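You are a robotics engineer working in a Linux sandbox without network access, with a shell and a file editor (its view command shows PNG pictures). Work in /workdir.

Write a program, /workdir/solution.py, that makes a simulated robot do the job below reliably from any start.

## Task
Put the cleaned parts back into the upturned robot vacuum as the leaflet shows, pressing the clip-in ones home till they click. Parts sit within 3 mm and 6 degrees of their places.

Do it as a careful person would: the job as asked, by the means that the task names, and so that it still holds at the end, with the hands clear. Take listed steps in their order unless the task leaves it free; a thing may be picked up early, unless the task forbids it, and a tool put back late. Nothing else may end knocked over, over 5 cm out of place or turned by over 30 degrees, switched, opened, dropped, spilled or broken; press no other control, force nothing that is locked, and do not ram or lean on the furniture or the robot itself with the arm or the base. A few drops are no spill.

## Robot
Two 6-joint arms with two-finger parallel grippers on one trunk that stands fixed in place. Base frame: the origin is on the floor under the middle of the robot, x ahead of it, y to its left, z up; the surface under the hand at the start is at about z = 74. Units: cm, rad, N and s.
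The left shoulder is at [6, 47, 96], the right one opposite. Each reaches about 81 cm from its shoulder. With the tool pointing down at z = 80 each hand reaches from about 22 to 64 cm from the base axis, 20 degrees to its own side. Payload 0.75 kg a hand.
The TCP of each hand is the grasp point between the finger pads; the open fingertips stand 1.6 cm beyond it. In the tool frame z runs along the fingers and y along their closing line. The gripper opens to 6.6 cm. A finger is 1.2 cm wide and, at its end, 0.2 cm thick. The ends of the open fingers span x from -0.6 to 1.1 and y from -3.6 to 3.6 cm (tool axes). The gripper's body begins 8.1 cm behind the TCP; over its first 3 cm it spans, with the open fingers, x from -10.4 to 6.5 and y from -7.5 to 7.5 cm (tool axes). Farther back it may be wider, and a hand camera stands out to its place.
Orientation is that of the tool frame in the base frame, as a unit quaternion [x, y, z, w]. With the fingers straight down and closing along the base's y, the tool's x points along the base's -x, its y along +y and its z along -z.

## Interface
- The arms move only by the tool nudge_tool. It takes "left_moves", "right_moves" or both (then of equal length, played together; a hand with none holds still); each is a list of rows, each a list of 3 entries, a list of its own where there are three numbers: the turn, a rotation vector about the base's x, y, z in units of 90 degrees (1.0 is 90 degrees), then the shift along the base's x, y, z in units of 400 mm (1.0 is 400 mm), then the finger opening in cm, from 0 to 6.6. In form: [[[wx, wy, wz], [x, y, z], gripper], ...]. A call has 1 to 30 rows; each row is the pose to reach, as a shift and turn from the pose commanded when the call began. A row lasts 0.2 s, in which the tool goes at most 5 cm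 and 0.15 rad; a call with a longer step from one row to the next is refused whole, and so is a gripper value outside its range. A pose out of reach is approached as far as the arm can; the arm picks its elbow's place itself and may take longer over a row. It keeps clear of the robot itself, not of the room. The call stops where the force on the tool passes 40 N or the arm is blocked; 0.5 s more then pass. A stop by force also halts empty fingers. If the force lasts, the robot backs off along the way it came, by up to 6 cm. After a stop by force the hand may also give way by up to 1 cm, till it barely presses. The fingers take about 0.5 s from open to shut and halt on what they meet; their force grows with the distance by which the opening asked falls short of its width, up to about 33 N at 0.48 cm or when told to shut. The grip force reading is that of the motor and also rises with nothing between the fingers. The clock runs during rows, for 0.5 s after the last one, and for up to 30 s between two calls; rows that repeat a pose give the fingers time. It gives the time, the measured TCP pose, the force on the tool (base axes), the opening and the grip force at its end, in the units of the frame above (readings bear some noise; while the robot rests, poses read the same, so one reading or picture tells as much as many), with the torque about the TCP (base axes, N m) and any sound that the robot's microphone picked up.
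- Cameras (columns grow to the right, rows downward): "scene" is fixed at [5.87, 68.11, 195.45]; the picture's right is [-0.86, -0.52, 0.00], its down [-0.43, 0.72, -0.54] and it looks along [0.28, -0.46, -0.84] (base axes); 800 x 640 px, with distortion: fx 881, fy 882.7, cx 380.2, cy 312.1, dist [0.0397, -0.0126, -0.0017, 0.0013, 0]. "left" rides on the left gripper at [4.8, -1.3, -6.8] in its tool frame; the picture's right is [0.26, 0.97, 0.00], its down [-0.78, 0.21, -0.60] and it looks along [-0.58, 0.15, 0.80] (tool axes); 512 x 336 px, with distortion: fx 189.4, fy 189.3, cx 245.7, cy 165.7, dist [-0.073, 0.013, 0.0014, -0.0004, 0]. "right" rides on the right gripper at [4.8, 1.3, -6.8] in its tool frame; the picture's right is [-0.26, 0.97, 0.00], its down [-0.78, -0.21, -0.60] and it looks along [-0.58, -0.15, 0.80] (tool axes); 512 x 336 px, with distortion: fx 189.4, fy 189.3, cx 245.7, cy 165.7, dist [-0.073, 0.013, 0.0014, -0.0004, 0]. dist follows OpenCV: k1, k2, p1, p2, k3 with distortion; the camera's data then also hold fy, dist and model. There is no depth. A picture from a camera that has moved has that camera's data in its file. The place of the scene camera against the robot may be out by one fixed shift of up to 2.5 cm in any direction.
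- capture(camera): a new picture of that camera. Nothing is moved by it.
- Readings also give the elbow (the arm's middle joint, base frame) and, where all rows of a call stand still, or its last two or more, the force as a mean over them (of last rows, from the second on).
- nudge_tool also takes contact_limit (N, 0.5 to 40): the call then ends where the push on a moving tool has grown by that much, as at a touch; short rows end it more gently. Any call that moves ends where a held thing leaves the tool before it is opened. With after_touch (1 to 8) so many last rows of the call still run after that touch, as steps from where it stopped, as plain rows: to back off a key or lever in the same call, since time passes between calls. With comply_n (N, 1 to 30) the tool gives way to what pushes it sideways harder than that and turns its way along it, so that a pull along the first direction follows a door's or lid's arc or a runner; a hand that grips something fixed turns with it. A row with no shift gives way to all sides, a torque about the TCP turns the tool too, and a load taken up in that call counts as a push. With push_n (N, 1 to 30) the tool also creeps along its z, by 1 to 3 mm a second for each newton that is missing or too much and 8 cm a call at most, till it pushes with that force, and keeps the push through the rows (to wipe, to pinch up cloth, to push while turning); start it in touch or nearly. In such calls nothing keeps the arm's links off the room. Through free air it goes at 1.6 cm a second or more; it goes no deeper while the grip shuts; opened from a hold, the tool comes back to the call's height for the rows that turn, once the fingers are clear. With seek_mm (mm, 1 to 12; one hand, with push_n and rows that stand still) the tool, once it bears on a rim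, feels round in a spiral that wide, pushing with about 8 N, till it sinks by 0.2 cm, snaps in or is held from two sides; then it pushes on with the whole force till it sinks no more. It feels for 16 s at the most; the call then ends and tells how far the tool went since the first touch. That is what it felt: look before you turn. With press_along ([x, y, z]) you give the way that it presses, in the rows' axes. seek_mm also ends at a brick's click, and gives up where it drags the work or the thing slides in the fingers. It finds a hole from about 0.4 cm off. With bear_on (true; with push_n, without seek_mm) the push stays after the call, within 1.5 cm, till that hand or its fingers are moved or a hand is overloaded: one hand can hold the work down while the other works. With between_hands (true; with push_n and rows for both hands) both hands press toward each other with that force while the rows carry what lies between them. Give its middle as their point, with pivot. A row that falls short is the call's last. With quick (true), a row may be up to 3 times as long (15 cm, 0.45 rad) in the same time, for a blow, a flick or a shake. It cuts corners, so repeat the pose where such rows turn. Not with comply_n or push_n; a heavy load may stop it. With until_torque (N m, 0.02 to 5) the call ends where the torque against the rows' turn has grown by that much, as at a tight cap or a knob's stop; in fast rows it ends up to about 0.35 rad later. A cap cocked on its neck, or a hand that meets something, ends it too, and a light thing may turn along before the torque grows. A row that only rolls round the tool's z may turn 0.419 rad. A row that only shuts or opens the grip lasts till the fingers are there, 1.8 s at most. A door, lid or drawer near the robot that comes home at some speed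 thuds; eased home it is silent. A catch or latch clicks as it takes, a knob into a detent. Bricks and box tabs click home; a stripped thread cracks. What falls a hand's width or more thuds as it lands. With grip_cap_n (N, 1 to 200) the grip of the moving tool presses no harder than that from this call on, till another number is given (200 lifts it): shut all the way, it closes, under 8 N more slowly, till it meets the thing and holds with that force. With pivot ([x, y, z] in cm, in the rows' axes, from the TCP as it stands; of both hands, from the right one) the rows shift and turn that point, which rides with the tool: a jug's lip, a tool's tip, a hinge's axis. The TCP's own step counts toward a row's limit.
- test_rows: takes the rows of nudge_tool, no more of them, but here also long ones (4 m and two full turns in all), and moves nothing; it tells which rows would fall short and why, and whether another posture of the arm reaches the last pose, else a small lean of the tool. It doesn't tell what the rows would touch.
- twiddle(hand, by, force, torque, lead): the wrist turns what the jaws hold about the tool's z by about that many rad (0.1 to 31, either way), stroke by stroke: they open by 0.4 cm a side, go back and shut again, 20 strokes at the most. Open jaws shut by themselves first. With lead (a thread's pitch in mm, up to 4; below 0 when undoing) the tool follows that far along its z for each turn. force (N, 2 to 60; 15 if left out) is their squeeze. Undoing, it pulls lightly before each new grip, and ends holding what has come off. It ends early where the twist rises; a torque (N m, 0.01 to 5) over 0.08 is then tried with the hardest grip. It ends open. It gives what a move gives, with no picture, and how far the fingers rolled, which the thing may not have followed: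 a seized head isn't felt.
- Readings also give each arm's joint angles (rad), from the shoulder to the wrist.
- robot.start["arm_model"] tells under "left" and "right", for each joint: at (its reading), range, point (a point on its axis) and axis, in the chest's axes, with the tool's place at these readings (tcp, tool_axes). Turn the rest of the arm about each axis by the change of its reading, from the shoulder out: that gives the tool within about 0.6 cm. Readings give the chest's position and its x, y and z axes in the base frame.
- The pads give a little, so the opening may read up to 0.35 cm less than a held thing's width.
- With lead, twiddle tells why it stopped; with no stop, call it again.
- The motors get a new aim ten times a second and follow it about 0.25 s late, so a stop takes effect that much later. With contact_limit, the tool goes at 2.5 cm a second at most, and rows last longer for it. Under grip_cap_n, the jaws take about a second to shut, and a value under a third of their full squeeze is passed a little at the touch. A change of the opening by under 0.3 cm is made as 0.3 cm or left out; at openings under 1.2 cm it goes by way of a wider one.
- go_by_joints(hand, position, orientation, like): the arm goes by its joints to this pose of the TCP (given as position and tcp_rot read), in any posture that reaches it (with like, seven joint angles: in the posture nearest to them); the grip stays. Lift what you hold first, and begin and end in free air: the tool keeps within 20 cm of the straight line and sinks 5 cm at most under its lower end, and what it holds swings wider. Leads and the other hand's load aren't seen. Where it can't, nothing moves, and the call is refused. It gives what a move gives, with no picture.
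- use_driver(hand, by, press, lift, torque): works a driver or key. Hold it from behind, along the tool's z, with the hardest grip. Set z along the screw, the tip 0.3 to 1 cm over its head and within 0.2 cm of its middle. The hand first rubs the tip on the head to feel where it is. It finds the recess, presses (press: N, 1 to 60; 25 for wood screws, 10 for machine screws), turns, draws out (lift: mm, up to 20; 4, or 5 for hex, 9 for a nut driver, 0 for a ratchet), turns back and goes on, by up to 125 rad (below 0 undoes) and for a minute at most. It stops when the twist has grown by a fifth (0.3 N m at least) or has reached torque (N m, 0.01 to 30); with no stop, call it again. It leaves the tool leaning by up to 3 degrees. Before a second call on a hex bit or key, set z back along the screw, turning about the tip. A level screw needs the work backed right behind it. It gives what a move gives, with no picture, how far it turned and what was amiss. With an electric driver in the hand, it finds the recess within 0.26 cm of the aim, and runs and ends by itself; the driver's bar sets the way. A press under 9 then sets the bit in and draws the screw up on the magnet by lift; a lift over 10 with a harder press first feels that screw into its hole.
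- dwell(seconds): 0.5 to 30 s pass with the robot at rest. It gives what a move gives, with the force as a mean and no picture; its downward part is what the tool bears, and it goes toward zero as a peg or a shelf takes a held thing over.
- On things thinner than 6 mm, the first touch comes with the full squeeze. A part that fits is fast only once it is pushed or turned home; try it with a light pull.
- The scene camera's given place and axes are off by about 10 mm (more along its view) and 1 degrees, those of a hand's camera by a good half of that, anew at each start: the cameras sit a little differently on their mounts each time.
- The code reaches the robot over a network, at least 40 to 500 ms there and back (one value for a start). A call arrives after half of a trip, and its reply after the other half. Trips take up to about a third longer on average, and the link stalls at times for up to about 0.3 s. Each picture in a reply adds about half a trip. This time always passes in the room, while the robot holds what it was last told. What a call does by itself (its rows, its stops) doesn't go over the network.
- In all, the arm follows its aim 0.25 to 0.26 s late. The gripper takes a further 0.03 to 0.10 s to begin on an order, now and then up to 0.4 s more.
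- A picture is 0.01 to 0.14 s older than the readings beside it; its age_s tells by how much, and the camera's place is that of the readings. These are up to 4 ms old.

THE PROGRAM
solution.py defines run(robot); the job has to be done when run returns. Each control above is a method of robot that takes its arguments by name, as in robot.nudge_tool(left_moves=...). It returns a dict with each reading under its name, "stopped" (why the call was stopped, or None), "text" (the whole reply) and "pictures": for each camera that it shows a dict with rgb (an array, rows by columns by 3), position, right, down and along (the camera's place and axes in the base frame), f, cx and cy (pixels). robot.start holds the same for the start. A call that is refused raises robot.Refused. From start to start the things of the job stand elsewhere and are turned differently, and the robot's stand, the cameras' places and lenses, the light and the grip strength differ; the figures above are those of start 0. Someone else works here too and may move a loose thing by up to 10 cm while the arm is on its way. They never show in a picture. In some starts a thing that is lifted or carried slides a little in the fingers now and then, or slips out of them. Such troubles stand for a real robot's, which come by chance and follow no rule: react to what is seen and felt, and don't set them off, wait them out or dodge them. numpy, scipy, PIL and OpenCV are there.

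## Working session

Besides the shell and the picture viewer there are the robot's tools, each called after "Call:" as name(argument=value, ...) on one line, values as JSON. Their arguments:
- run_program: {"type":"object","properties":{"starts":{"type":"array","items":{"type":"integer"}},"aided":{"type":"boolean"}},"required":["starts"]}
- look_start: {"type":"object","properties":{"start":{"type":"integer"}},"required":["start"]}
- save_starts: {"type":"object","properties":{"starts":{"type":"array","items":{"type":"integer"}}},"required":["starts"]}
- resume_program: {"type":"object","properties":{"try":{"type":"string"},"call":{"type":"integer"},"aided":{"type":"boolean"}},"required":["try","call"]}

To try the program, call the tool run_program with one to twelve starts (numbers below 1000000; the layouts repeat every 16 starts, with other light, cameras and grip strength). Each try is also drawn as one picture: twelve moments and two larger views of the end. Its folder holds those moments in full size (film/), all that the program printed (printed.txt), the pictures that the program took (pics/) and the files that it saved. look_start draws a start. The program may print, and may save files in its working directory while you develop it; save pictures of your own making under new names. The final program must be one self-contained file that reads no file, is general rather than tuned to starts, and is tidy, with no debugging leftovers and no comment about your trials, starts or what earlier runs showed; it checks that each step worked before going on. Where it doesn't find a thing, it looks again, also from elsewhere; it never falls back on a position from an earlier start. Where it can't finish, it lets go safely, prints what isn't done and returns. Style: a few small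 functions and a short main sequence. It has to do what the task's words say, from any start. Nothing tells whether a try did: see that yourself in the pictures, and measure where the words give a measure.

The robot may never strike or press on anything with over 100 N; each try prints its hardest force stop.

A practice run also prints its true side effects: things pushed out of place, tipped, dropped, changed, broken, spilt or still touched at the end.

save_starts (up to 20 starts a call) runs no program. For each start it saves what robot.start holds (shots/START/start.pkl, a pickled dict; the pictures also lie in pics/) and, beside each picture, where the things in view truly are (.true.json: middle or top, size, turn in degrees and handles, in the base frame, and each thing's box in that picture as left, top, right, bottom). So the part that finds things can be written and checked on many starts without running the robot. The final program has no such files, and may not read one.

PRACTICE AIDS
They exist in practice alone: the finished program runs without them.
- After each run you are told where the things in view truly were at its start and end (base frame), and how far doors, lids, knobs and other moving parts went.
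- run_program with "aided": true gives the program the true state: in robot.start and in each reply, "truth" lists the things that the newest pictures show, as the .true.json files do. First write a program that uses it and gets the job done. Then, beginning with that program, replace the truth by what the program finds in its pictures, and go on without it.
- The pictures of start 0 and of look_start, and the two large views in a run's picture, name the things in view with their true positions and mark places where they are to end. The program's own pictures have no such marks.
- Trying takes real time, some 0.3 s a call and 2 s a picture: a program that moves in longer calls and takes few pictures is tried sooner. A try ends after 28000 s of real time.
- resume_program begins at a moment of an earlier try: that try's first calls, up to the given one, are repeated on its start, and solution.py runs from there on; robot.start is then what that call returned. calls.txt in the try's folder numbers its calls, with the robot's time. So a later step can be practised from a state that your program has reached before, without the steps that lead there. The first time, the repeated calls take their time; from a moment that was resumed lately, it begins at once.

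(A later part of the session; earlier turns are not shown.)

```bash
cd /workdir; cat src/k_main.py
```

```text
# ---------------------------------------------------------------- the job

SHIFTS = np.array([far * spin(Z, turn)[:3, 0] for far in (4, 7, 10, 13) for turn in range(0, 360, 20)])


def room_after(bench, part, place, shifts):
    """How much room a part at a place on the table would have after each of these shifts."""
    body = apply(place, lattice(*[np.linspace(-0.5, 0.5, 5)] * 2, (0, 1)) * part.kind.size) * [1, 1, 0] + (TABLE + 0.9) * Z
    return bench.room(body + shifts[..., None, :], part).min(-1)


def resting_spots(bench, part):
    """Places where a part can be put down to be taken another way or by the other hand; none out by the leaflet."""
    kind, room = part.kind, np.hypot(*part.kind.size[:2]) / 2 + 1
    spots = lattice(np.arange(20, bench.deck[0, 3] + 13, 3.9), steps(78, 3.9), [TABLE])
    spots = spots[(bench.inset(spots) > room - 2) & (STAND.room(spots + 7 * Z) > room) & (bench.room(spots + 0.9 * Z, part) > room + 0.5)]
    places = [pose(spot) @ spin(Z, turn) @ rest for spot in spots[::1 + len(spots) // 70] for turn in range(0, 360, 30) for rest in kind.rests]
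    if part.on_table and len(spots) < 8:
        shifts = SHIFTS[(bench.inset(part.top + SHIFTS) > 2) & (STAND.room(part.top + SHIFTS) > room)]
        places += [pose(shift) @ part.place for shift in shifts[room_after(bench, part, part.place, shifts) > 1.5]]
    if kind is WHEEL:
        places += [bench.deck @ pose((x, -6.4, 0)) @ spin(Z, turn) for x in (-8.3, 8.3) for turn in (90, 270)]
    return places


def goals_of(bench, step, seat=None):
    return [raised((bench.seat(step) if seat is None else seat) @ spin(Z, turn), step.release) for turn in step.kind.turns]


def choose_route(bench, step, part, shunned):
    """The hand and grasp for the next move, where it takes the part, and its turn if that is into the bay."""
    goals, spots = goals_of(bench, step), resting_spots(bench, part)
    if part.fall:
        edges, spots = ([spot @ T for spot in spots if spot[2, 2] > 0.99 for T in lies] for lies in (part.fall.edges, [part.fall.rest]))
        route = plan_route(part.fall, part.place, edges, spots, bench.obstacles(part), shunned)
    else:
        route = plan_route(step.kind, part.place, goals, spots, bench.obstacles(part), shunned)
    if route:
        side, grasp, place = route[0]
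        return side, grasp, place, next((turn for turn, goal in zip(step.kind.turns, goals) if goal is place), None)


def has_route(bench, step, part, shift):
    place, part.place = part.place, pose(shift) @ part.place
    move, part.place = choose_route(bench, step, part, []), place
    return move is not None


def choose_drag(bench, step, part):
    """The shift over the table that best brings a part within reach and clear of its neighbours."""
    room = room_after(bench, part, part.place, SHIFTS[:, None] * np.linspace(0, 1, 6)[:, None])
    cost = reach_costs(part.fall or part.kind, [pose(shift) @ part.place for shift in SHIFTS])
    cost = (cost + reach_costs(part.fall or part.kind, goals_of(bench, step)).min(0).clip(max=8)).min(1)
    cost += 0.15 * np.linalg.norm(SHIFTS, axis=1) + (3 - room[:, -1]).clip(0) + 20 * (min(room[0, 0], 0.8) - room.min(1)).clip(0)
    cost += (8 - STAND.room(part.top + SHIFTS + 4 * Z)).clip(0)
    cost[bench.inset(part.top + SHIFTS) < 1] = np.inf
    shifts = [SHIFTS[k] for k in np.argsort(cost)[:16] if cost[k] < cost.min() + 5]
    if not shifts:
        raise Trouble(f"no way was found to bring the {part.kind.name} to its place")
    return max(shifts, key=lambda shift: sum(has_route(bench, step, part, share * shift) for share in (0.7, 1)))


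def far_off(bench):
    """Whether the cassette's bay lies at the very end of the arms' reach."""
    seat = next(bench.seat(step) for step in STEPS if step.kind is CASSETTE)
    return max(reach_costs(step.kind, goals_of(bench, step, seat @ step.seat)).min() for step in STEPS if step.within) > 1.7


def look_at_bay(bench, step, part):
    """A close picture of a part's bay, and its seat there."""
    side = next(arm.side for arm in bench.arms.values() if not arm.parked)
    picture, = photograph(bench, side, [apply(bench.seat(step), step.rim * Z)], 17) or [bench.use(side).look()]
    find_deck_again(bench, picture, step)
    return picture, bench.seat(step, part.place)


def turn_on_stub(bench, step, part):
    """By how many degrees a brush has turned on its round stub."""
    picture, seat = look_at_bay(bench, step, part)
    fit = picture.search(step.kind.shape, raised(seat, 0.1), lying(seat, 0.3), 0.3, steps(40, 5), bench.hiders(picture, part))
    part.place = fit.place if fit.quality > 0.6 * step.kind.usual else seat
    return abs(heading(inv(seat) @ part.place))


def lies_in_bay(bench, step, part):
    """Look how a part lies that was let go at its bay: level in it, on its rim or with one side down."""
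    kind, (picture, seat) = step.kind, look_at_bay(bench, step, part)
    starts = [seat, raised(seat, step.rim / 2), raised(seat, step.rim), part.place]
    for way, share in [(way, share) for way in (X, -X, Y, -Y) for share in (0.5, 1)]:
        half = np.abs(way) @ kind.corners[-1]
        tilt = min(np.degrees(np.arctan(share * step.rim / half / 2)), 25)
        starts.append(seat @ pose(0.4 * way + (step.rim - half * np.sin(np.radians(tilt))) * Z) @ spin(np.cross(way, Z), tilt))
    hiders = [(step.walls, seat, 0.0)] + bench.hiders(picture, part)
    fits = [picture.fit(kind.shape, start, loose(0.25, 2.5), hiders, (8, 5, 3, 2)) for start in starts]
    fits.append(picture.search(kind.shape, raised(seat, step.rim), loose(0.25, 2.5), 3, steps(24, 6), hiders))
    for fit in fits:
        fit.quality *= not wrong_face(kind, fit.place, picture)
    if kind is FOAM:    # its edges hardly show at the bottom of the cassette
        fits[0].quality = max(fits[0].quality, 0.45)
    fit = max(fits, key=lambda fit: fit.quality * min(1, fit.amount / 25) + 0.06 * (fit is fits[0]) - 0.06 * (fit is fits[-1]))
    part.place = fit.place
    if fit.quality < 0.5 * kind.usual:
        part.lose()
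        return False
    return (apply(inv(seat) @ fit.place, kind.corners) - kind.corners)[:, 2].max() < 0.6


def roomy_spot(bench, load):
    """The place on the table that a part came from, or one close by if it may have been leaning on something there."""
    shifts = np.r_[[0 * Z], SHIFTS[bench.inset(load.origin[:3, 3] + SHIFTS) > 2]]
    tools = np.array([pose(shift) for shift in shifts]) @ load.origin @ load.grasp.tool
    cost = strain(load.arm.side, tools) + crowding(tools, np.full(len(tools), load.grasp.release), bench.obstacles())
    cost += 0.3 * np.linalg.norm(shifts, axis=1) + 4 * (2 - room_after(bench, load.part, load.origin, shifts)).clip(0)
    return pose(shifts[cost.argmin()]) @ load.origin


def free_hands(bench, step):
    """Put back what is still held after trouble. What has slipped out over its bay may lie in it."""
    load = bench.load
    if load and load.arm.least_width is not None:
        if load.tipped and bench.ground(load.origin[:3, 3]) == TABLE:
            load.origin = roomy_spot(bench, load)
        put_down(bench, load.origin)
    elif load:
        part, bench.load = load.part, None
        part.place, part.at_bay = load.place, np.linalg.norm((load.place - bench.seat(step))[:2, 3]) < max(2, 0.3 * part.kind.size[0])
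        if not part.at_bay:
            part.lose()


def take_up(bench, step, part, shunned):
    """Get the part into a hand. Gives the move that it was taken for, or None if it is to be looked at again."""
    bench.bed(part)
    for _ in range(3):
        move = choose_route(bench, step, part, shunned)
        if move is None:
            return drag(bench, part, choose_drag(bench, step, part)) if part.on_table else rub(bench, step, part)
        shunned.append(move[:2])
        if pick(bench, move[0], part, move[1]):
            return move
        shunned.pop()
        if part.place is None:
            return None


def bring(bench, step, part, shunned):
    """Move the part once: into its bay, or to where it can be taken better."""
    locate(bench, part)
    move = take_up(bench, step, part, shunned)
    if move is not None and move[3] is None:
        put_down(bench, move[2])
        shunned.pop()
    elif move is not None:
        insert(bench, step, move[3])
        part.at_bay = True


def send_home(bench, step, part, troubles):
    part.at_bay = False
    if step.kind is BRUSH and troubles < 5 and turn_on_stub(bench, step, part) > 4.5:
        raise Trouble("the side brush has turned on its stub")
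    for _ in range(2):
        if press(bench, step, part):
            return
        if not lies_in_bay(bench, step, part):
            raise Trouble(f"the {part.kind.name} lies askew")
    if step.kind in PLATES and troubles < 3:
        part.place = raised(bench.seat(step, part.place), step.rim)
        raise Trouble(f"the {part.kind.name} does not click in, and may be upside down")
    print(f"the {part.kind.name} lies in its place, but was not felt to go home")


def do_step(bench, step):
    part = next(part for part in bench.parts if part.kind is step.kind and not part.seated)
    shunned, troubles, bench.earlier_clicks = [], 0, max(bench.earlier_clicks, bench.clicks)
    if step.kind is CASSETTE and far_off(bench):
        pull_vacuum(bench, step)
    for _ in range(26):
        try:
            free_hands(bench, step)
            if part.at_bay:
                send_home(bench, step, part, troubles)
                part.seated = True
                return
            bring(bench, step, part, shunned)
        except Trouble as trouble:
            print(trouble)
            troubles += 1
            if troubles > 7:
                break
    raise Trouble(f"the {step.kind.name} could not be brought to its place")


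def leave(bench, step):
    """Put down what a hand still holds, and take both hands away."""
    for action in (lambda: free_hands(bench, step), lambda: bench.load and let_go(bench), *(arm.park for arm in bench.arms.values())):
        try:
            action()
        except Trouble as trouble:
            print(trouble)


def run(robot):
    bench, left = Bench([Arm(robot, side) for side in SHOULDER]), list(STEPS)
    try:
        bench.deck = bench.home = calibrate(bench.arms.values())
        for _ in range(2):
            if any(part.place is None for part in bench.parts):
                survey(bench)
        bench.mark_bounds()
        while left:
            do_step(bench, left[0])
            left.pop(0)
    except Trouble as trouble:
        print(f"Stopped: {trouble}. Not done: {', '.join(step.kind.name for step in left)}.")
    leave(bench, (left or STEPS)[0])
```

```bash
cd /workdir; cat src/d_deck.py
```

```text
# ---------------------------------------------------------------- the vacuum and its parts

TABLE, DECK_HEIGHT, RADIUS = 74.0, 7.0, 15.5
ON_SIDE = pose((-2.7, 0, 1.6)) @ spin(Y, 90)
BAYS = [(both(6.11), both(2.91, 9.28)), (both(7.11), both(1.49, -1.15)), (both(7.11), both(1.49, 2.11)), (both(3.71), both(2.01, -7.01)),
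        *((both(1.71, x), both(4.01, 0.48)) for x in (-11.3, 11.3)), *((both(0.37, x), both(1.21, 0.48)) for x in (-8, 8))]


def deck_shape():
    """The upturned vacuum. Its frame lies on the deck, with y toward the dust cassette's bay."""
    s = Shape(0.4)
    for x, y in BAYS:
        s.patch(x, y, 0, HOLLOW)
    s.ring(pose((0, -12.4, 0)), 1.66, 0, 0, MARK, HOLLOW).ring(pose(), 15.15, 0, 0, MARK, PALE)
    s.patch((7, 10.07), (6.2, 10.1), 0, WHITE)
    for k in (-1, 1):
        s.patch(both(0.79, 12.39 * k), both(0.49, -5.9), 0.05, HOLLOW).patch(both(0.685, 3.6 * k), both(0.99, -12.2), 0.05, ANY)
        s.drum(pose((9.02 * k, -9.69, 0)), 0.27, (0, 0.88), 0.1, ANY, rims=(1,))
    return s


def slab(x, y, z, radius, tone, kind=SOLID):
    return Shape().box(both(x), both(y), (0, z), radius, tone, kind)


def plate_on_plug(plate, plug, tone):
    return slab(*plug, 0.8, 0.05, tone, ROUND).box(both(plate[0]), both(plate[1]), (0.8, 1), 0.05, tone, ROUND)


def window(shape, x, y, z, kind, tone, face=Z):
    """The four edges round an opening."""
    for (a, b), normal in zip([((x[0], y[0]), (x[1], y[0])), ((x[0], y[1]), (x[1], y[1])),
                               ((x[0], y[0]), (x[0], y[1])), ((x[1], y[0]), (x[1], y[1]))], (Y, -Y, X, -X)):
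        shape.line((*a, z), (*b, z), face, normal, 0, kind, tone)
    return shape


def roller_shape(tone):
    s = Shape().drum(pose((0, 0, 1.4)) @ spin(Y, 90), 1.31, both(6.23), 0, tone, rims=())
    return s.box((-7, -6.23), both(1.39), (0, 2.8), 0.2, DARK).box((6.23, 7), both(1.39), (0, 2.8), 0.2, DARK)


def guard_shape():
    s = Shape(0.35).box(both(8.5), both(3.8), (0.78, 1.8), 0.04, YELLOW, ROUND)
    s.lumps.clear()
    window(s, both(6.03), both(3.23), 1.8, ROUND, YELLOW).box(both(6.2), both(0.39), (1.4, 2.4), 0.04, YELLOW, ROUND)
    for k in (-1, 1):
        s.line((-7.3, 3.23 * k, 0.78), (7.3, 3.23 * k, 0.78), -Z, -k * Y, 0, ROUND, YELLOW)
        s.block(both(8.5), both(0.28, 3.52 * k), (0.78, 1.8), 0.04).block(both(0.6, 7.9 * k), both(3.8), (0.78, 1.8), 0.04)
        s.block(both(1.2, 7.23 * k), both(3.8), (1.55, 1.8), 0.04).box(both(0.27, 8 * k), both(1.1), (0, 0.78), 0.03, DARK, ROUND)
    return s


def cassette_shape():
    s = slab(6, 2.8, 4, 0.04, SLATE)
    s.lumps.clear()
    for k in (-1, 1):
        window(s, both(2.82, 2.93 * k), both(2.53), 4, SOLID, ANY)
        s.block(both(6), both(0.135, 2.665 * k), (0, 4), 0.04).block(both(0.125, 5.875 * k), both(2.8), (0, 4), 0.04)
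    return s.block(both(0.11), both(2.8), (0, 4), 0.04).block(both(6), both(2.8), (0, 0.25), 0.04)


def wheel_shape():
    axle = pose((0, 0, 2.8)) @ spin(Y, 90)
    s = slab(1.62, 3.91, 3, 0.22, DARK).drum(axle, 2.6, both(0.95), 0.4, DARK)
    return s.ring(axle, 1.71, 0.95, 0, MARK, WHITE).ring(axle, 1.71, -0.95, 0, MARK, WHITE, -1)


def caster_shape():
    barrel = [(k * x, r * np.cos(a), 2.33 + 0.97 * r * np.sin(a)) for x, r in ((0.44, 1.11), (0.91, 0.66)) for k in (-1, 1)
              for a in np.linspace(0, np.pi, 7)]
    return Shape(0.12).drum(pose(), 1.55, (0, 2.33), 0.05, PALE).facets(np.array(barrel), DARK)


def brush_shape():
    s = Shape(0.15).drum(pose(), 1.09, (0, 1.65), 0.08, ORANGE)
    for k in (-1, 1):
        s.drum(pose((0, 0, 1)) @ spin(Y, 90 * k), 0.24, (1, 2.2), 0.05, ORANGE, rims=(1,))
        a, b, c, d = [(k * x, y, 1.12) for x, y in ((2.2, -0.08), (4.6, -0.45), (4.6, 0.45), (2.2, 0.08))]
        s.line(a, b, Z, -Y, 0, MARK, DARK).line(b, c, Z, k * X, 0, MARK, DARK).line(c, d, Z, Y, 0, MARK, DARK)
        s.block(both(1.2, 3.4 * k), both(0.3), (1, 1.1), 0.03)
    return s


class Grasp:
    """The tool's pose in a part's frame, the part's width there, and how much worse than the best grasp it is.

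    A rough grasp is good for turning a part over, but not for putting it in."""

    def __init__(self, tool, width, cost, rough, room):
        self.tool, self.width, self.cost, self.rough = tool, width, cost, rough
        self.opening, self.release = min(WIDE, width + 1.8), min(WIDE, width + room)


def pinches(turns, points, width, cost=0.0, pitches=steps(55, 5), past=None, rest=pose(), room=1.8):
    """Grasps that close along y, turned by turns. The fingertips end at the point's height, or so far past the point."""
    grasps = []
    for turn, point, pitch in [(t + flip, p, a) for t in turns for flip in (0, 180) for p in points for a in pitches]:
        raised = 0.49 * abs(np.sin(np.radians(pitch))) if past is None else 0
        tool = pose(np.add(point, raised * Z)) @ spin(Z, turn) @ spin(Y, pitch) @ DOWN @ pose((-0.33, 0, (past or 0) - TIP))
        grasps.append(Grasp(inv(rest) @ tool, width, cost + 0.3 * np.hypot(*point[:2]), past is not None, room))
    return grasps


class Fall:
    """A way that a part may lie after a fall, turned about one of its axes.

    To be set right, it is turned back in the hand till it stands on an edge from which it topples upright."""

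    def __init__(self, shape, size, axis, degrees):
        rows, turn = shape.rows[shape.rows[:, 12] < 0.5], spin(axis, degrees)
        ends = np.vstack([apply(turn, rows[:, :3]) + k * rows[:, 12:13] for k in (-1, 1)])
        self.rest = pose(-ends.min(0) - np.ptp(ends, axis=0) * [0.5, 0.5, 0]) @ turn
        edge, left = np.cross(axis, Z) * size / 2, max(0, degrees - (105 if axis is Y else 50))
        self.edges = [pose(k * edge + axis[0] * Z) @ spin(axis, k * left) @ pose(-k * edge) for k in (1, -1)[:1 + (degrees == 180)]]
        x, y, _ = apply(self.rest, 0.4 * size * Z)
        points = [(x, y, max(z, 0.45)) for z in {0.45, 0.45 * np.ptp(ends[:, 2]), np.ptp(ends[:, 2]) - 1.8}]
        self.grasps = pinches([0], points, np.ptp(ends[:, 1]), rest=self.rest)


class Kind:
    """A kind of part. Its frame lies in the middle of its underside, as it is to sit in the vacuum.

    usual is the share of its edges that a picture shows as a rule, and blob the size of the piece that has its tone."""

    def __init__(self, name, shape, size, tone, usual, grasps, turns=(0, 180), rests=(pose(),), blob=None, falls=()):
        self.name, self.shape, self.size, self.tone, self.usual = name, shape, np.array(size), tone, usual
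        self.grasps, self.turns, self.rests, self.blob = grasps, turns, rests, blob
        self.falls = [Fall(shape, self.size, *fall) for fall in falls]
        self.corners = lattice(*[both(side / 2) for side in (blob or size)[:2]], (0, size[2]))
        for grasp in grasps:    # the camera ought to see the near end of a part in the hand
            grasp.cost += np.clip(1.5 * (apply(inv(grasp.tool), self.corners)[:, 0].max() - 4.3), 0, 4)

    def heights(self, place):
        """How high its lowest and its highest corner lie."""
        return apply(place, self.size * Z / 2)[2] + np.array(both(np.abs(place[2, :3]) @ self.size / 2))

    def doubt(self, rest):
        """The turns that a part may have against its footprint."""
        if self.blob is not None:
            return range(0, 180, 12)
        sides = np.abs(rest[:2, :3]) @ self.size
        return [a + b for a in (-8, 0, 8) for b in range(0, 180 if rest[2, 2] > 0.5 else 360, 90 if np.ptp(sides) < 2.5 else 180)]


def along(offsets, height):
    return [(x, 0, height) for x in offsets]


def roller_grasps():
    """From above, or leaning about the roller's axis to fetch it from far off."""
    grasps = pinches([0], along((0, -3.4, 3.4, -5, 5), 0.9), 2.6, room=0.8)
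    for lean in (-20, 20):
        leaning = pose(1.4 * Z) @ spin(X, lean) @ pose(-1.4 * Z)
        grasps += pinches([0], along((0, -3.4, 3.4), 1.4), 2.6, 1, steps(30, 10), past=0.4, rest=leaning)
    return grasps


def filter_grasps():
    return pinches([0], [(0, 0, 0.55)], 4.6) + pinches([90], [(0, 0, 0.55)], 5.2, 0.3)


SLANTS = (-55, -50, -45, 45, 50, 55)
OVER, ASIDE, UPENDED = (Y, 180), (X, 90), (Y, 90)
DECK = deck_shape()
CASING = Shape().drum(pose(), RADIUS, (-DECK_HEIGHT, -0.03), 0, ANY)
BATTERY = Kind("battery pack", slab(3.6, 1.9, 2.03, 0.3, BLUE).patch(both(2.53), both(1.22), 2.05, WHITE), (7.2, 3.8, 2), BLUE, 0.8,
               pinches([0], along((0, -1.5, 1.5), 0.95), 3.8), turns=(0,), falls=(OVER, ASIDE, UPENDED))
COVER = Kind("battery cover", plate_on_plug((4.2, 2.5), (3.6, 1.9), DARK), (8.4, 5, 1), DARK, 0.85,
             pinches([0], along((0, -1, 1, -2.5, 2.5), 0.5), 5), falls=(OVER,))
GREEN_ROLLER, RED_ROLLER = (Kind(name + " roller", roller_shape(tone), (14, 2.8, 2.8), tone, 0.7, roller_grasps(), turns=(0,))
                            for name, tone in (("green", GREEN), ("red", RED)))
GUARD = Kind("roller guard", guard_shape(), (17, 7.6, 2.4), YELLOW, 0.7, pinches([0], along((0, -4.7, 4.7), 1.5), 0.8))
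CASSETTE = Kind("dust cassette", cassette_shape(), (12, 5.6, 4), STEEL, 0.6,
                pinches([0], along((0, -2.4, 2.4, -4, 4), 2.4), 5.6) + pinches([90], [(0, 0, 2.7)], 0.25, 0.5, steps(45, 5))
                + pinches([0], lattice(both(3.6), both(2.66), [3.3]), 0.25, 0, SLANTS, past=1)
                + pinches([90], lattice(both(5.87), both(0.5), [3.3]), 0.25, 0, SLANTS, past=1), turns=(0,), falls=(OVER, ASIDE))
FOAM = Kind("foam filter", slab(2.6, 2.3, 1.3, 0.08, DARK), (5.2, 4.6, 1.3), DARK, 0.85, filter_grasps())
PLEATED = Kind("pleated filter", window(slab(2.6, 2.3, 1.4, 0.05, TEAL), both(2.31), both(2), 1.4, MARK, TEAL), (5.2, 4.6, 1.4), TEAL, 0.65,
               filter_grasps(), falls=(OVER,))
LID = Kind("cassette lid", plate_on_plug((6, 2.8), (5.6, 2.4), STEEL), (12, 5.6, 1), STEEL, 0.75,
           pinches([0], along((0, -2.4, 2.4, -4, 4), 0.5), 5.6), falls=(OVER,))
BRUSH = Kind("side brush", brush_shape(), (9.2, 2.2, 1.7), ORANGE, 0.75, pinches([0, -25, 25], [(0, 0, 0.5)], 2.2), blob=(2.2, 2.2, 1.7),
             falls=(OVER, ASIDE))
CASTER = Kind("swivel caster", caster_shape(), (3.1, 3.1, 3.4), DARK, 0.68, pinches(range(0, 180, 30), [(0, 0, 1.2)], 3.1), blob=(2, 2, 1),
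              falls=(UPENDED,))
WHEEL = Kind("wheel unit", wheel_shape(), (3.2, 7.8, 5.4), DARK, 0.8,
             pinches([90], [(0, 0, 3.4)], 1.9) + pinches([0], [(0, 0, 3.88)], 5, 0.5, steps(70, 5), past=0.4)
             + pinches([90], [(0, 0, 1.1)], 5.3, rest=ON_SIDE), rests=(pose(), ON_SIDE))
PLATES = {COVER, LID}   # upside down they look much the same, but the fingers then meet the narrower plug


class Step:
    """One of the leaflet's steps: the part, and where its underside is to sit on the deck (or in another part).

    It meets the rim of its bay so far above that seat, and is let go so far above it. Walls hide what lies in the bay."""

    def __init__(self, kind, seat, rim, release, bay=None, clips=True, within=None):
        self.kind, self.seat, self.rim, self.release, self.clips, self.within = kind, pose(seat), rim, release, clips, within
        self.walls = Shape()
        for k in (-1, 1) if bay else ():
            self.walls.block(both(5, k * (bay[0] + 5)), both(15), (-3, rim - 0.03))
            self.walls.block(both(15), both(5, k * (bay[1] + 5)), (-3, rim - 0.03))


STEPS = [Step(BATTERY, (0, -7.01, -2.8), 2.8, 2.0, (3.71, 2.01), clips=False),
         Step(COVER, (0, -7.01, -0.6), 0.6, 0.25, (3.71, 2.01)),
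         Step(GREEN_ROLLER, (0, 2.11, -2.2), 2.2, 1.45, (7.11, 1.49), clips=False),
         Step(RED_ROLLER, (0, -1.15, -2.2), 2.2, 1.45, (7.11, 1.49), clips=False),
         Step(GUARD, (0, 0.48, -0.8), 0.8, 0.2, (8.37, 1.21)),
         Step(CASSETTE, (0, 9.28, -3.5), 3.5, 1.3, (6.11, 2.91)),
         Step(FOAM, (2.93, 0, 0.25), 3.75, 3.33, clips=False, within=CASSETTE),
         Step(PLEATED, (2.93, 0, 1.55), 2.45, 2.03, clips=False, within=CASSETTE),
         Step(LID, (0, 0, 3.3), 0.7, 0.35, within=CASSETTE),
         Step(CASTER, (0, -12.4, -1.5), 1.5, 0.45, (1.66, 1.66)),
         *(Step(WHEEL, (x, 0.48, -3), 3, 0.3, (1.71, 4.01)) for x in (11.3, -11.3)),
         *(Step(BRUSH, (x, -9.69, 0), 0.88, 0.25) for x in (9.02, -9.02))]
```

```bash
cd /workdir; cat src/i_find.py
```

```text
# ---------------------------------------------------------------- finding the parts

CELL = 0.3


class Part:
    """A part and where it lies; None while that is not known."""

    def __init__(self, kind):
        self.kind, self.place, self.last_seen = kind, None, None
        self.at_bay = self.seated = False

    def lose(self):
        self.last_seen, self.place = self.place[:3, 3], None

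    @property
    def on_table(self):
        return self.place is not None and self.kind.heights(self.place)[0] < TABLE + 2.5

    @property
    def fall(self):
        return next((fall for fall in self.kind.falls if fall.rest[2, :3] @ self.place[2, :3] > 0.9), None)

    @property
    def top(self):
        """A point in the middle of the side that is up."""
        if self.place[2, 2] > 0.7:
            return apply(self.place, self.kind.size * Z)
        return np.r_[apply(self.place, self.kind.size * Z / 3)[:2], self.kind.heights(self.place)[1]]


class Bench:
    """What is known of the table: the vacuum, the parts, and the lines round all that lay on it at first."""

    def __init__(self, arms):
        self.arms, self.deck, self.home = {arm.side: arm for arm in arms}, None, None
        self.parts, self.load, self.bounds, self.surveys = [Part(step.kind) for step in STEPS], None, None, 0
        self.handled = set()        # the kinds that have been in a hand, and so may have fallen over
        self.earlier_clicks = 0     # those of the steps before the present one

    def use(self, side):
        """Hand over to this arm, with the other one out of its way."""
        for arm in self.arms.values():
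            if arm.side != side:
                arm.park()
        return self.arms[side]

    def holder(self, step):
        return next((part for part in self.parts if part.kind is step.within), None)

    def seat(self, step, like=None):
        """Where a step's part is to sit; of the two ways round, the one that is more like the given pose."""
        seat = (self.holder(step).place if step.within else self.deck) @ step.seat
        return seat if like is None or like[:3, 0] @ seat[:3, 0] > 0 or len(step.kind.turns) == 1 else seat @ spin(Z, 180)

    def lies(self, kind):
        """The ways that a part may lie, each with how much better than an upright one it has to fit."""
        return [(rest, 0) for rest in kind.rests] + [(fall.rest, 0.1) for fall in kind.falls if kind in self.handled - PLATES]

    def obstacles(self, *but):
        return [(HULL, self.deck)] + [(part.kind.shape, part.place) for part in self.parts if part.place is not None and part not in but]

    def room(self, points, *but):
        return np.min([shape.room(apply(inv(place), points)) for shape, place in self.obstacles(*but)], axis=0)

    def hiders(self, picture, *but):
        return [(shape, T, 0.0) for shape, T in self.obstacles(*but)[1:] if np.linalg.norm(T[:3, 3] - picture.place[:3, 3]) < 50]

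    def bed(self, part):
        """A plate that has turned over seems to lie too low. Fingers that went so deep would take its rim, and not tell it by the width."""
        if part.kind in PLATES & self.handled and abs(part.place[2, 2]) > 0.99:
            part.place = raised(part.place, max(0, self.ground(part.place[:3, 3]) - part.kind.heights(part.place)[0]))

    def mark_bounds(self):
        shapes = [(CASING, self.deck), *self.obstacles()[1:]]
        self.bounds = ConvexHull(np.vstack([apply(place, shape.rows[:, :3])[:, :2] for shape, place in shapes])).equations

    def inset(self, points):
        """How far the table surely reaches all round these points."""
        return -(points[..., :2] @ self.bounds[:, :2].T + self.bounds[:, 2]).max(-1)

    def ground(self, point):
        """The height of the table or the deck under a point."""
        return TABLE + DECK_HEIGHT * (np.linalg.norm(point[:2] - self.deck[:2, 3]) < RADIUS + 0.8)

    @property
    def clicks(self):
        """How many catches have been heard to take, less those that have popped out again."""
        return sum(arm.clicks for arm in self.arms.values())

    @property
    def clicked(self):
        return self.clicks > self.earlier_clicks

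    @property
    def casing(self):
        return [(CASING, self.deck, 0.0)]


def resting(kind, place):
    """The information matrix for a loose part: level on the table, but maybe propped up on the vacuum."""
    return lying(place) if kind.heights(place)[0] < TABLE + 2.5 else loose((1, 1, 0.4), (5, 5, 8), place)


def top_view(pictures, points, hiders):
    """For each picture, which of these points it shows from above, their colours, and how much they count."""
    for picture in pictures:
        steep = unit(picture.place[:3, 3] - points)[:, 2]
        near = np.flatnonzero(steep > 0.6)
        seen, px = picture.shows(points[near], hiders)
        x, y = np.round(px[seen]).astype(int).T
        yield near[seen], picture.rgb[y, x], np.float32(steep[near[seen]] ** 6)


def tone_map(views, tone, grid):
    """How much each place has the tone. A dark part, unlike a shadow or the floor, is also much darker than what lies around it."""
    sums = np.zeros((3, grid.size // 3))
    for cells, rgb, weight in views:
        sums[:, cells] += weight * np.array([likeness(rgb, TONES[tone], 1.3)[0], rgb.mean(1), np.ones(len(rgb))])
    like, grey = np.float32(sums[:2] / (sums[2] + 1e-6)).reshape(2, *grid.shape[:2])
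    around = cv2.morphologyEx(cv2.GaussianBlur(grey, (0, 0), 1), cv2.MORPH_CLOSE, cv2.getStructuringElement(cv2.MORPH_ELLIPSE, (33, 33)))
    return like * np.clip((0.75 - grey / (around + 0.05)) / 0.3, 0, 1) if tone == DARK else like


def footprint(size, turn):
    """A template that asks for a rectangle's tone within it and against that tone around it."""
    line = steps(np.ceil((np.hypot(*size) / 2 + 1.5) / CELL) * CELL, CELL)
    out = (np.abs(apply(spin(Z, -turn), lattice(line, line, [0]))[:, :2]) - np.array(size) / 2).max(1).reshape(len(line), -1)
    inner, ring = out < 0, (out > 0.5) & (out < 1.4)
    return np.float32(inner / inner.sum() - ring / ring.sum())


def candidates(kind, rest, tones, grid, count):
    """Places where the map of the kind's tone looks most like its footprint."""
    size = np.abs(rest[:2, :3]) @ (kind.blob or kind.size)
    turns = np.arange(0, 180, 12)
    scores = np.array([cv2.filter2D(tones, -1, footprint(size, turn), borderType=cv2.BORDER_REPLICATE) for turn in turns])
    best = scores.max(0)
    for _ in range(count):
        at = np.unravel_index(best.argmax(), best.shape)
        if best[at] < 0.08:
            return
        yield pose(grid[at]) @ spin(Z, turns[scores[:, at[0], at[1]].argmax()]) @ rest
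        best[np.linalg.norm(grid - grid[at], axis=-1) < max(size) / 2 + 1] = 0


def good_views(kind, place, pictures, hiders):
    """The pictures that show most of a part, the best first."""
    points = apply(place, lattice(*[np.linspace(-0.5, 0.5, 3)] * 2, (0.5, 1)) * kind.size)
    shares = [picture.shows(points, hiders)[0].mean() for picture in pictures]
    worth = [share ** 2 * unit(p.place[:3, 3] - place[:3, 3])[2] / np.linalg.norm(p.place[:3, 3] - place[:3, 3])
             for p, share in zip(pictures, shares)]
    return [pictures[k] for k in np.argsort(worth)[::-1] if shares[k] > 0.6 and worth[k] > 0.4 * max(worth)][:3]


def shades(picture, place, points):
    """How bright these points of a part look; not a number where the picture doesn't show them."""
    seen, px = picture.shows(apply(place, points))
    return np.where(seen, picture.sample(px[None])[0].mean(1), np.nan)


def floor_label(place, pictures):
    """How little blue the floor looks in the cassette's half for the filters, which bears a white label."""
    points, blue = apply(place, lattice(steps(2, 0.5) + 2.93, steps(1.5, 0.5), [0.3])), [0.5]
    for picture in pictures:
        seen, px = picture.shows(points, [(CASSETTE.shape, place, 0.0)])
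        blue += list(likeness(picture.sample(px[None])[0], TONES[STEEL], 1.3)[0][seen])
    return -np.mean(blue)


def lettering(place, pictures):
    """How much ink the battery's label has in the half where its long word should stand."""
    points = lattice(np.arange(-1.8, -0.25, 0.1), (-0.55, -0.1, 0, 0.1, 0.55), [2.03])
    columns = np.vstack([shades(picture, place, points).reshape(-1, 5) for picture in pictures])
    ink = 1 - columns[:, 1:4].mean(1) / columns[:, ::4].mean(1)
    return np.mean([0.2, *ink[np.isfinite(ink)]])


def vanes(place, pictures):
    """How sharply a roller's vanes show along the V that they should form."""
    x, turn = np.meshgrid(steps(5.5, 0.25), steps(44, 4))
    turn = np.radians(turn + 3.2 * (np.abs(x) - 2.8))
    points = np.stack([x, 1.25 * np.sin(turn), 1.4 + 1.25 * np.cos(turn)], -1).reshape(-1, 3)
    jumps = [np.diff(np.log(0.02 + shades(picture, place, points)).reshape(x.shape), axis=0) for picture in pictures]
    return np.nan_to_num(np.vstack(jumps)).clip(-0.15, 0.15).mean(1).var()


WAY_ROUND = {CASSETTE: floor_label, BATTERY: lettering, GREEN_ROLLER: vanes, RED_ROLLER: vanes}


def examine(kind, place, pictures, hiders, span=0.6, turns=(0,)):
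    """Fit a part in the picture that shows it best, and judge that fit by the others too. None if none shows it."""
    views = good_views(kind, place, pictures, hiders)
    if not views:
        return None
    fit = views[0].search(kind.shape, place, resting(kind, place), span, turns, hiders)
    fits = [fit] + [picture.fit(kind.shape, fit.place, lying(fit.place, 0.25, 2), hiders, (4, 3, 2)) for picture in views[1:]]
    fit.quality = sum(f.quality * f.amount for f in fits) / (sum(f.amount for f in fits) + 1e-6) / kind.usual
    if kind in WAY_ROUND and place[2, 2] > 0.7:
        fit.place = max(fit.place, fit.place @ spin(Z, 180), key=lambda place: WAY_ROUND[kind](place, views))
    return fit


def overlap(kind, place, other):
    points = apply(inv(other.place) @ place, lattice(*[(-0.3, 0, 0.3)] * 2, [0.5]) * kind.size)
    return np.any(np.all(np.abs(points - other.kind.size * Z / 2) < other.kind.size / 2 + [0, 0, 1], axis=1))


PLAIN_FACES = {BATTERY: [-1], PLEATED: [-1], CASSETTE: [-1], BRUSH: [1], LID: [1, -1]}


def wrong_face(kind, place, picture):
    """Whether the face that is up is plain where it should not be, or the reverse. That also tells the lid from the open cassette."""
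    up = round(place[2, 2])
    seen, px = picture.shows(apply(place, lattice(*[steps(0.7, 0.2)] * 2, [up > 0]) * kind.corners[-1]))
    if kind not in PLAIN_FACES or not up or not seen.any():
        return False
    rgb = picture.sample(px[None])[0][seen]
    plain = rgb.mean(1).std() < 0.2 * rgb.mean() and likeness(rgb, TONES[kind.tone], 1.7)[0].mean() > 0.75
    return plain != (up in PLAIN_FACES[kind])


def stands_out(bench, kind, place, picture):
    """Whether a fit on the deck rests there and covers some of the plain deck, so that it isn't just a dark bay."""
    points = apply(place, lattice(*[np.linspace(-0.4, 0.4, 5)] * 2, (0.2, 0.8)) * kind.size)
    eye, local = (apply(inv(bench.deck), p) for p in (picture.place[:3, 3], points))
    behind = eye + (local - eye) * eye[2] / (eye[2] - local[:, 2:])
    plain = np.all([(np.abs(behind[:, :2] - np.mean(bay, 1)) > np.ptp(bay, axis=1) / 2 + 0.3).any(1) for bay in BAYS], axis=0)
    seen, px = picture.shows(points[plain])
    covered = likeness(picture.sample(px[None])[0], TONES[DARK], 1.3)[0][seen] if seen.any() else np.zeros(1)
    return kind.tone != DARK or (local[:, 2].min() < 2.2 and plain.mean() > 0.3 and covered.mean() > 0.6)


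def sightings(bench, kinds, pictures, ground):
    """Fits for parts of these kinds that lie on the table, or on the deck if that is the ground."""
    eyes, views = np.array([picture.place[:2, 3] for picture in pictures]), {}
    xs, ys = (np.arange(low - 24, high + 30, CELL) for low, high in zip(eyes.min(0), eyes.max(0)))
    grid = lattice(xs, ys, [ground]).reshape(len(xs), len(ys), 3)
    free = bench.room(grid + 0.9 * Z) > 0.3
    for kind, rest, handicap in [(kind, *lie) for kind in kinds for lie in bench.lies(kind)]:
        height = round(np.abs(rest[2, :3]) @ kind.size - 0.3)
        if height not in views:
            views[height] = list(top_view(pictures, grid.reshape(-1, 3) + height * Z, bench.casing))
        span, turns, tones = 1.2, kind.doubt(rest), free * tone_map(views[height], kind.tone, grid)
        if kind in bench.handled:
            span, turns = 2 if ground == TABLE else 3.5, range(0, 180 if round(rest[2, 2]) else 360, 7)
            tones *= (grid[..., 0] < bench.deck[0, 3] + 18) | (bench.inset(grid) > -2)      # the leaflet's pictures look like parts
        for place in candidates(kind, rest, tones, grid, 4 if kind.tone != DARK else 16 if handicap else 8):
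            fit = examine(kind, place, pictures, bench.casing, span, turns)
            if fit is not None and fit.quality > 0.65 + handicap and bench.ground(fit.place[:3, 3]) == ground:
                fit.quality, view = fit.quality - handicap, good_views(kind, place, pictures, bench.casing)[0]
                if not (kind in bench.handled and wrong_face(kind, fit.place, view)):
                    if ground == TABLE or stands_out(bench, kind, fit.place, view):
                        yield fit, kind


def take_stock(bench, pictures):
    """Bring the loose parts' places up to date, and look for those whose place isn't known."""
    for part in bench.parts:
        if part.on_table:
            fit = examine(part.kind, part.place, pictures, bench.casing + bench.hiders(pictures[0], part))
            if fit is not None and fit.quality > 0.55:
                part.place = fit.place
            elif fit is not None:
                part.lose()
    missing = [part for part in bench.parts if part.place is None]
    fallen = {part.kind for part in missing if part.last_seen is not None and part.last_seen[2] > TABLE + 3}
    found = [*sightings(bench, {part.kind for part in missing}, pictures, TABLE), *sightings(bench, fallen, pictures, TABLE + DECK_HEIGHT)]
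    for fit, kind in sorted(found, key=lambda pair: -pair[0].quality):
        wanted = [part for part in missing if part.kind is kind and part.place is None]
        if wanted and not any(overlap(kind, fit.place, other) for other in bench.parts if other.place is not None):
            wanted[0].place = fit.place
    return found


def photograph(bench, side, targets, distance):
    """Pictures of these points, from above."""
    arm, pictures = bench.use(side), []
    arm.opening = WIDE
    for target in targets:
        choices = [arm.facing(target, distance + more, 0, pitch) for more in (0, 7) for pitch in (5, 15, 25, 35, 45, -10, -25)]
        choices = [T for T in choices if strain(side, T) < 6 and STAND.room(apply(T, np.r_[BODY, finger_points(WIDE)])).min() > 2]
        if choices:
            arm.travel(choices[0])
            pictures.append(arm.look())
    return pictures


def survey(bench):
    """Look over the whole table on both sides of the vacuum; each later time from closer by and from other places."""
    pictures, again = [], bench.surveys > 0
    middle = bench.deck[:3, 3] - DECK_HEIGHT * Z + again * 3 * NOISE[bench.surveys] * [1, 1, 0]
    around = [(x, y) for k, y in enumerate((52, 36, 21)) for x in (-15, 2, 19)[::1 - 2 * (k % 2)]] + [(-19, 5)]
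    for side in SHOULDER:
        pictures += photograph(bench, side, [middle + (x, -MIRROR[side] * y, 0) for x, y in around], 25 if again else 30)
    bench.surveys += 1
    take_stock(bench, pictures)


def nearer_side(point):
    return "left" if point[1] > 0 else "right"


def look_around(bench, point, offsets, distance):
    pictures = photograph(bench, nearer_side(point), np.array(offsets) + (*point[:2], bench.ground(point)), distance)
    if pictures:
        take_stock(bench, pictures)


def locate(bench, part):
    """Look where a part lies now. What has gone from its place is sought close by, and this part then all over the table."""
    if part.on_table:
        look_around(bench, part.place[:3, 3], [(0, 0, 0)], 22)
    for other in bench.parts:
        for offsets in ([(0, 0, 0)], [(6, 8, 0), (6, -8, 0), (-7, 0, 0)]):
            if other.place is None and other.last_seen is not None:
                look_around(bench, other.last_seen, offsets, 26)
        if other is not part:
            other.last_seen = None
    if part.place is None:
        survey(bench)
    if part.place is None:
        part.at_bay = part.kind in bench.handled    # it may have dropped in
        raise Trouble(f"the {part.kind.name} was not found")
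```

```bash
cd /workdir; cat src/j_handle.py
```

```text
# ---------------------------------------------------------------- handling a part

PADS = pose((0.3, 0, 1.2))      # where the fingers pinch, in the tool's frame


class Load:
    """A part in a hand: its pose in the tool's frame."""

    def __init__(self, arm, part, grasp):
        self.arm, self.part, self.grasp, self.origin = arm, part, grasp, part.place
        off = untwist(inv(arm.tool) @ part.place @ grasp.tool)
        self.held = twist(off * [1, 0, 1, 1, 1, 1]) @ inv(grasp.tool)
        self.shape = part.kind.shape
        if part.kind is FOAM:
            self.shape = slab(*np.where(np.abs(self.held[1, :2]) > 0.7, arm.width + 0.05, FOAM.size[:2]) / 2, FOAM.size[2], 0.08, DARK)
        self.quality, arm.least_width = 0.0, 0.5 * grasp.width - 0.07
        part.lose()

    @property
    def place(self):
        return self.arm.tool @ self.held

    @property
    def points(self):
        return apply(self.held, lattice(*[(-0.5, 0.5)] * 2, (0, 1)) * self.part.kind.size)

    @property
    def tipped(self):
        return apart(self.held @ self.grasp.tool, pose())[1] > 11

    def tool_for(self, place):
        return place @ inv(self.held)

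    def fit(self, picture, hiders, shift, turn, slip=pose()):
        held = slip @ inv(PADS) @ self.held
        return picture.fit(self.shape, self.arm.tool @ PADS @ held, hinged(shift, turn, held), hiders, (6, 4, 3, 2))

    def check(self, picture, hiders=(), margin=0.05):
        """Refit the part in the hand. It is taken as slid or tipped between the pads only if that fits much better, and about as well."""
        usual, first, down = self.part.kind.usual, not self.quality, -self.arm.tool[2, :3] * [1, 0, 1]
        best = still = self.fit(picture, hiders, *(((0.1, 0.03, 0.12), (0.6, 1.2, 0.6)) if first else (0.015, 0.15)))

        def merit(fit):
            return fit.quality if fit is still else fit.quality - margin * usual - max(self.quality - fit.quality, 0)

        for tip in (0, -9, 9, -18, 18):
            slips = [pose(shift) @ spin(Y, tip) for shift in (0 * down, 0.55 * down, tip / 40 * X, -tip / 40 * X)[:4 if tip else 2]]
            best = max([best, *(self.fit(picture, hiders, (0.25, 0.005, 0.25), (0.05, 5, 0.05), slip) for slip in slips)], key=merit)
            if best.quality > 0.8 * usual:
                break
        if best.quality > 0.45 * usual and (first or best is not still):
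            self.held, self.quality = inv(self.arm.tool) @ best.place, self.quality or min(best.quality, 0.9 * usual)
        return best


def find_again(bench, picture, part):
    """Refit a part in a close picture. False if it isn't about where it was."""
    kind, hiders = part.kind, bench.casing + bench.hiders(picture, part)
    on_deck = np.abs(apply(inv(bench.deck) @ part.place, kind.corners[::2])[:, 2]).max() < 0.3
    info = lying(part.place) if part.on_table else loose((0.3, 0.3, 0.06), (0.3, 0.3, 3), part.place) if on_deck else loose(0.3, 3)
    turns = range(-90, 90, 10) if kind is CASTER and part.place[2, 2] > 0.99 else (-5, 0, 5)
    fit = picture.search(kind.shape, part.place, info, 0.9, turns, hiders, 6)
    if fit.quality > 0.55 * kind.usual:
        part.place = fit.place
    return fit.quality > 0.55 * kind.usual


def find_deck_again(bench, picture, step):
    """Refit the vacuum, which may slide on the table, and the cassette if the step is about that."""
    held = [(bench.load.shape, bench.load.place, 0.1)] if bench.load else []
    hiders = held + [(shape, T, 0.25 * (shape is not WHEEL.shape)) for shape, T, _ in bench.hiders(picture)]
    level = pose((*bench.deck[:2, 3], TABLE + DECK_HEIGHT)) @ spin(Z, heading(bench.deck))
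    fit = picture.fit(DECK, level, loose((0.2, 0.2, 0.1), (0.3, 0.3, 0.5)), hiders, (8, 5, 3, 2))
    for span, poor, gain in ((3, 0.6, 0.08), (6, 0.45, 0.25)):
        other = picture.search(DECK, level, lying(level), span, steps(3 * span, 3), hiders) if fit.quality < poor else fit
        fit = other if other.quality > fit.quality + gain else fit
    if fit.quality > 0.45 and fit.amount > 30:
        for part in bench.parts:
            if part.seated:
                part.place = fit.place @ inv(bench.deck) @ part.place
        bench.deck = fit.place
    if step.within:
        holder = bench.holder(step)
        info = loose((0.05, 0.05, 0.05), (0.2, 0.2, 0.4))
        holder.place = picture.fit(holder.kind.shape, holder.place, info, bench.casing + bench.hiders(picture, holder) + held, (4, 3, 2)).place
    return fit


def pick(bench, side, part, grasp):
    """Take a part into the hand. False if it no longer lies as the grasp was planned for."""
    arm, planned = bench.use(side), part.place
    arm.opening = WIDE
    arm.travel(raised(planned @ grasp.tool, 3.5 + part.kind.size[2] / 2))
    if not find_again(bench, arm.look(), part):
        part.lose()
        return False
    bench.bed(part)
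    if apart(planned, part.place)[0] > 1.2 or apart(planned, part.place)[1] > 8:
        return False
    goal, arm.opening = part.place @ grasp.tool, grasp.opening
    tips = finger_points(grasp.opening)[:8]
    over = apply(part.place, part.kind.corners)[:, 2].max() - apply(goal, tips)[:, 2].min()
    arm.approach(raised(goal, np.clip(over, 0, 2.5) + 0.3), tips, 0.22)
    if arm.lower(goal) > (0.65 if part.kind is CASSETTE else 0.3):
        raise Trouble(f"the fingers met something above the {part.kind.name}")
    arm.grip(0, 7, grip_cap_n=12 if part.kind is FOAM else 200)
    bench.handled.add(part.kind)
    if part.kind in PLATES and arm.width > grasp.width - 1.6 and (arm.width < grasp.width - 0.6) != (part.place[2, 2] < 0):
        part.place = part.place @ part.kind.falls[0].rest
        arm.grip(WIDE)
        arm.slide(raised(arm.tool, 3), 1.0)
        return False
    bench.load = Load(arm, part, grasp)
    arm.slide(raised(arm.tool, 3))
    picture = arm.look()
    bench.load.check(picture, bench.hiders(picture))
    return True


def let_go(bench, way=Z):
    """Open the fingers and draw them off that way. The part stays where it is."""
    load, arm, bench.load = bench.load, bench.load.arm, None
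    load.part.place, arm.least_width = load.place, None
    arm.grip(load.grasp.release, 4)
    arm.slide(pose(2 * way) @ arm.tool, 1.0)
    arm.opening = WIDE
    arm.slide(pose(2.5 * way) @ arm.tool)


def put_down(bench, place):
    """Set the part down. If it has tipped in the fingers, it is set on its edge and left to settle."""
    load, arm = bench.load, bench.load.arm

    def tool_at(height):
        level = load.tool_for(place)
        tool = place @ load.grasp.tool if load.tipped else level
        return raised(tool, height + apply(level, load.points)[:, 2].min() - apply(tool, load.points)[:, 2].min())

    arm.travel(tool_at(3), load.points)
    load.check(arm.look())
    arm.approach(tool_at(0.5), load.points, 0.3)
    if arm.lower(tool_at(-0.2), load.held[:3, 3]) > 1.2 and place is not load.origin:
        raise Trouble(f"something is in the way of the {load.part.kind.name}")
    topples = all(rest[2, :3] @ place[2, :3] < 0.9 for rest in (load.origin, *load.part.kind.rests))
    let_go(bench, -arm.tool[:3, 2] if topples else Z)
    load.part.place = place
    if topples:
        load.part.lose()


def insert(bench, step, turn):
    """Lower the part into its bay and let go. If it lands on the rim, lift it, look and aim anew."""
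    load, arm, underside = bench.load, bench.load.arm, step.kind.corners[::2]

    def tool_at(height, aside=np.zeros(3)):
        return load.tool_for(pose(height * Z + aside) @ bench.seat(step) @ spin(Z, turn))

    def look(margin):
        picture = arm.look()
        load.check(picture, [(step.walls, bench.seat(step), 0.0)] + bench.hiders(picture), margin)
        find_deck_again(bench, picture, step)

    arm.travel(tool_at(step.rim + 2.5), load.points)
    for attempt in range(4):
        look(0.05)
        if load.tipped:
            raise Trouble(f"the {step.kind.name} has tipped in the fingers")
        aside = 0.03 * attempt * RANDOM.normal(size=3) * [1, 1, 0]
        arm.approach(tool_at(step.rim + 0.3, aside), apply(load.held, underside), 0.075)
        tips = apply(inv(load.held), finger_points(arm.width)[:8])[:, 2].min()
        release = max(step.release, min(step.rim + 0.1 - tips, step.rim - 0.25))
        arm.lower(tool_at(release, aside), load.held[:3, 3])
        look(0.17)
        if apply(inv(bench.seat(step)) @ load.place, underside)[:, 2].max() < max((release + step.rim) / 2 + 0.04, step.rim - 0.6):
            return let_go(bench)
        arm.slide(raised(arm.tool, 2.7), 1.0)
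    raise Trouble(f"the {step.kind.name} does not go into its place")


def touch_pose(bench, point, part=None):
    """The arm and the pose with which shut fingers best press down on a point."""
    choices, obstacles = [], bench.obstacles(part)[int(HULL.room(apply(inv(bench.deck), point)) < 0):]
    tip = lattice((-0.16, 0.82), (-0.19, 0.19), [TIP])
    for side in SHOULDER:
        way = point - SHOULDER[side]
        for pitch, turn in [(pitch, turn) for pitch in np.arange(0, 56, 3) for turn in (0, 90, -90)]:
            T = spin(Z, np.degrees(np.arctan2(way[1], way[0]))) @ spin(Y, -pitch) @ DOWN @ spin(Z, turn)
            corners = apply(T, tip)
            T = pose(point - corners[corners[:, 2] < corners[:, 2].min() + 0.1].mean(0)) @ T
            if part and part.kind is FOAM:          # it lies deep, so keep away from the wall that the fingers lean toward
                T = pose(3 * T[:3, 2] * [1, 1, 0]) @ T
            cost = strain(side, T) + (pitch / 25) ** 2 + 0.5 * bench.arms[side].parked
            if part and part.kind is CASSETTE:      # across its thin dividing wall
                cost -= 8 * abs(T[:3, 0] @ part.place[:3, 0])
            choices.append((cost + crowding(raised(T, 0.3)[None], [0], obstacles)[0], side, T))
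    cost, side, T = min(choices, key=lambda choice: choice[0])
    if not np.isfinite(cost):
        raise Trouble("no fingertip reaches the place to press")
    return side, T


def touch(bench, point, part, clear, depth=0.8):
    """Bring shut fingers down on a point from so high. Gives the arm, the fingertip and how high it found the point."""
    side, goal = touch_pose(bench, point, part)
    arm, tip = bench.use(side), apply(inv(goal), point)
    arm.opening = 0
    arm.travel(raised(goal, clear))
    arm.approach(raised(goal, 0.6), [tip], 0.12)
    return arm, tip, arm.lower(raised(goal, -depth), tip) - depth


def press(bench, step, part):
    """Feel how high a part lies at its bay, and press it home. Tells whether it is there."""
    part.place, force = bench.seat(step, part.place), 0
    arm, tip, height = touch(bench, part.top, part, step.rim + 2)
    most = (34 if step.clips else 14 * (height > 0.3)) * (-0.6 < height < max(0.5, step.rim - 0.8))
    while not bench.clicked and force < 1.6 * most and np.linalg.norm(arm.force) < most:
        force = force + 3.5 if arm.lean(-3.5 * Z) else np.inf
    height = min(height, (apply(arm.tool, tip) - part.top)[2])
    if 0 < force < np.inf:
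        arm.lean(force * Z)
    arm.slide(raised(arm.tool, 2.5 + max(0, step.rim - part.kind.size[2])), 1.0)
    if height < -0.6 and not force:
        part.lose()
        raise Trouble(f"the {part.kind.name} is not in its bay")
    return bench.clicked if step.clips else height < 0.35


def stroke(arm, shifts):
    """Move a fingertip that bears lightly on a part through these shifts, and lift it off."""
    arm.send([pose(shift) @ forward(arm.side, arm.aim) for shift in shifts], push_n=5, press_along=[0, 0, -1])
    arm.slide(raised(arm.tool, 5), 1.0)


def drag(bench, part, by):
    """Draw a part over the table with a fingertip on its top, as far as the wrist allows."""
    arm, _, _ = touch(bench, part.top, part, 3)
    by = by * next((share for share in (1, 0.8, 0.6, 0.4) if np.isfinite(strain(arm.side, pose(share * by) @ arm.tool))), 0.3)
    stroke(arm, np.linspace(0 * by, by, 2 + 2 * int(np.linalg.norm(by))))
    part.place = pose(by) @ part.place
    part.lose()


def rub(bench, step, part):
    """Work a part that can't be gripped toward its bay and round about there, so that it drops in."""
    way = (bench.seat(step) - part.place)[:3, 3] * [1, 1, 0]
    by = unit(way) * min(np.linalg.norm(way), 3)
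    arm, _, _ = touch(bench, part.top, part, 3)
    stroke(arm, [by * min(1, k / 6) + min(k / 8, 1.1, (19 - k) / 2) * spin(Z, 45 * k)[:3, 0] for k in range(20)])
    part.place, part.at_bay = pose(by) @ part.place, np.linalg.norm(way) < 3
    if not part.at_bay:
        part.lose()


def pull_vacuum(bench, step):
    """Hook a fingertip into the right wheel's bay, and draw the vacuum a little way toward that arm."""
    arm, tip, _ = touch(bench, apply(bench.deck, (11.2, -1.5, -1.5)), None, 4, 0)
    way = unit((SHOULDER[arm.side] - apply(arm.tool, tip)) * [1, 1, 0])
    find_deck_again(bench, arm.look(), step)
    before = (bench.home, bench.deck)
    for _ in range(14):
        if any(apart(place, bench.deck)[0] > 2.8 or apart(place, bench.deck)[1] > 15 for place in before):
            break
        arm.shift(0.8 * way, 2)
        find_deck_again(bench, arm.look(), step)
    arm.shift(-1.5 * way, 2)
    arm.slide(raised(arm.tool, 4.5), 1.0)
```

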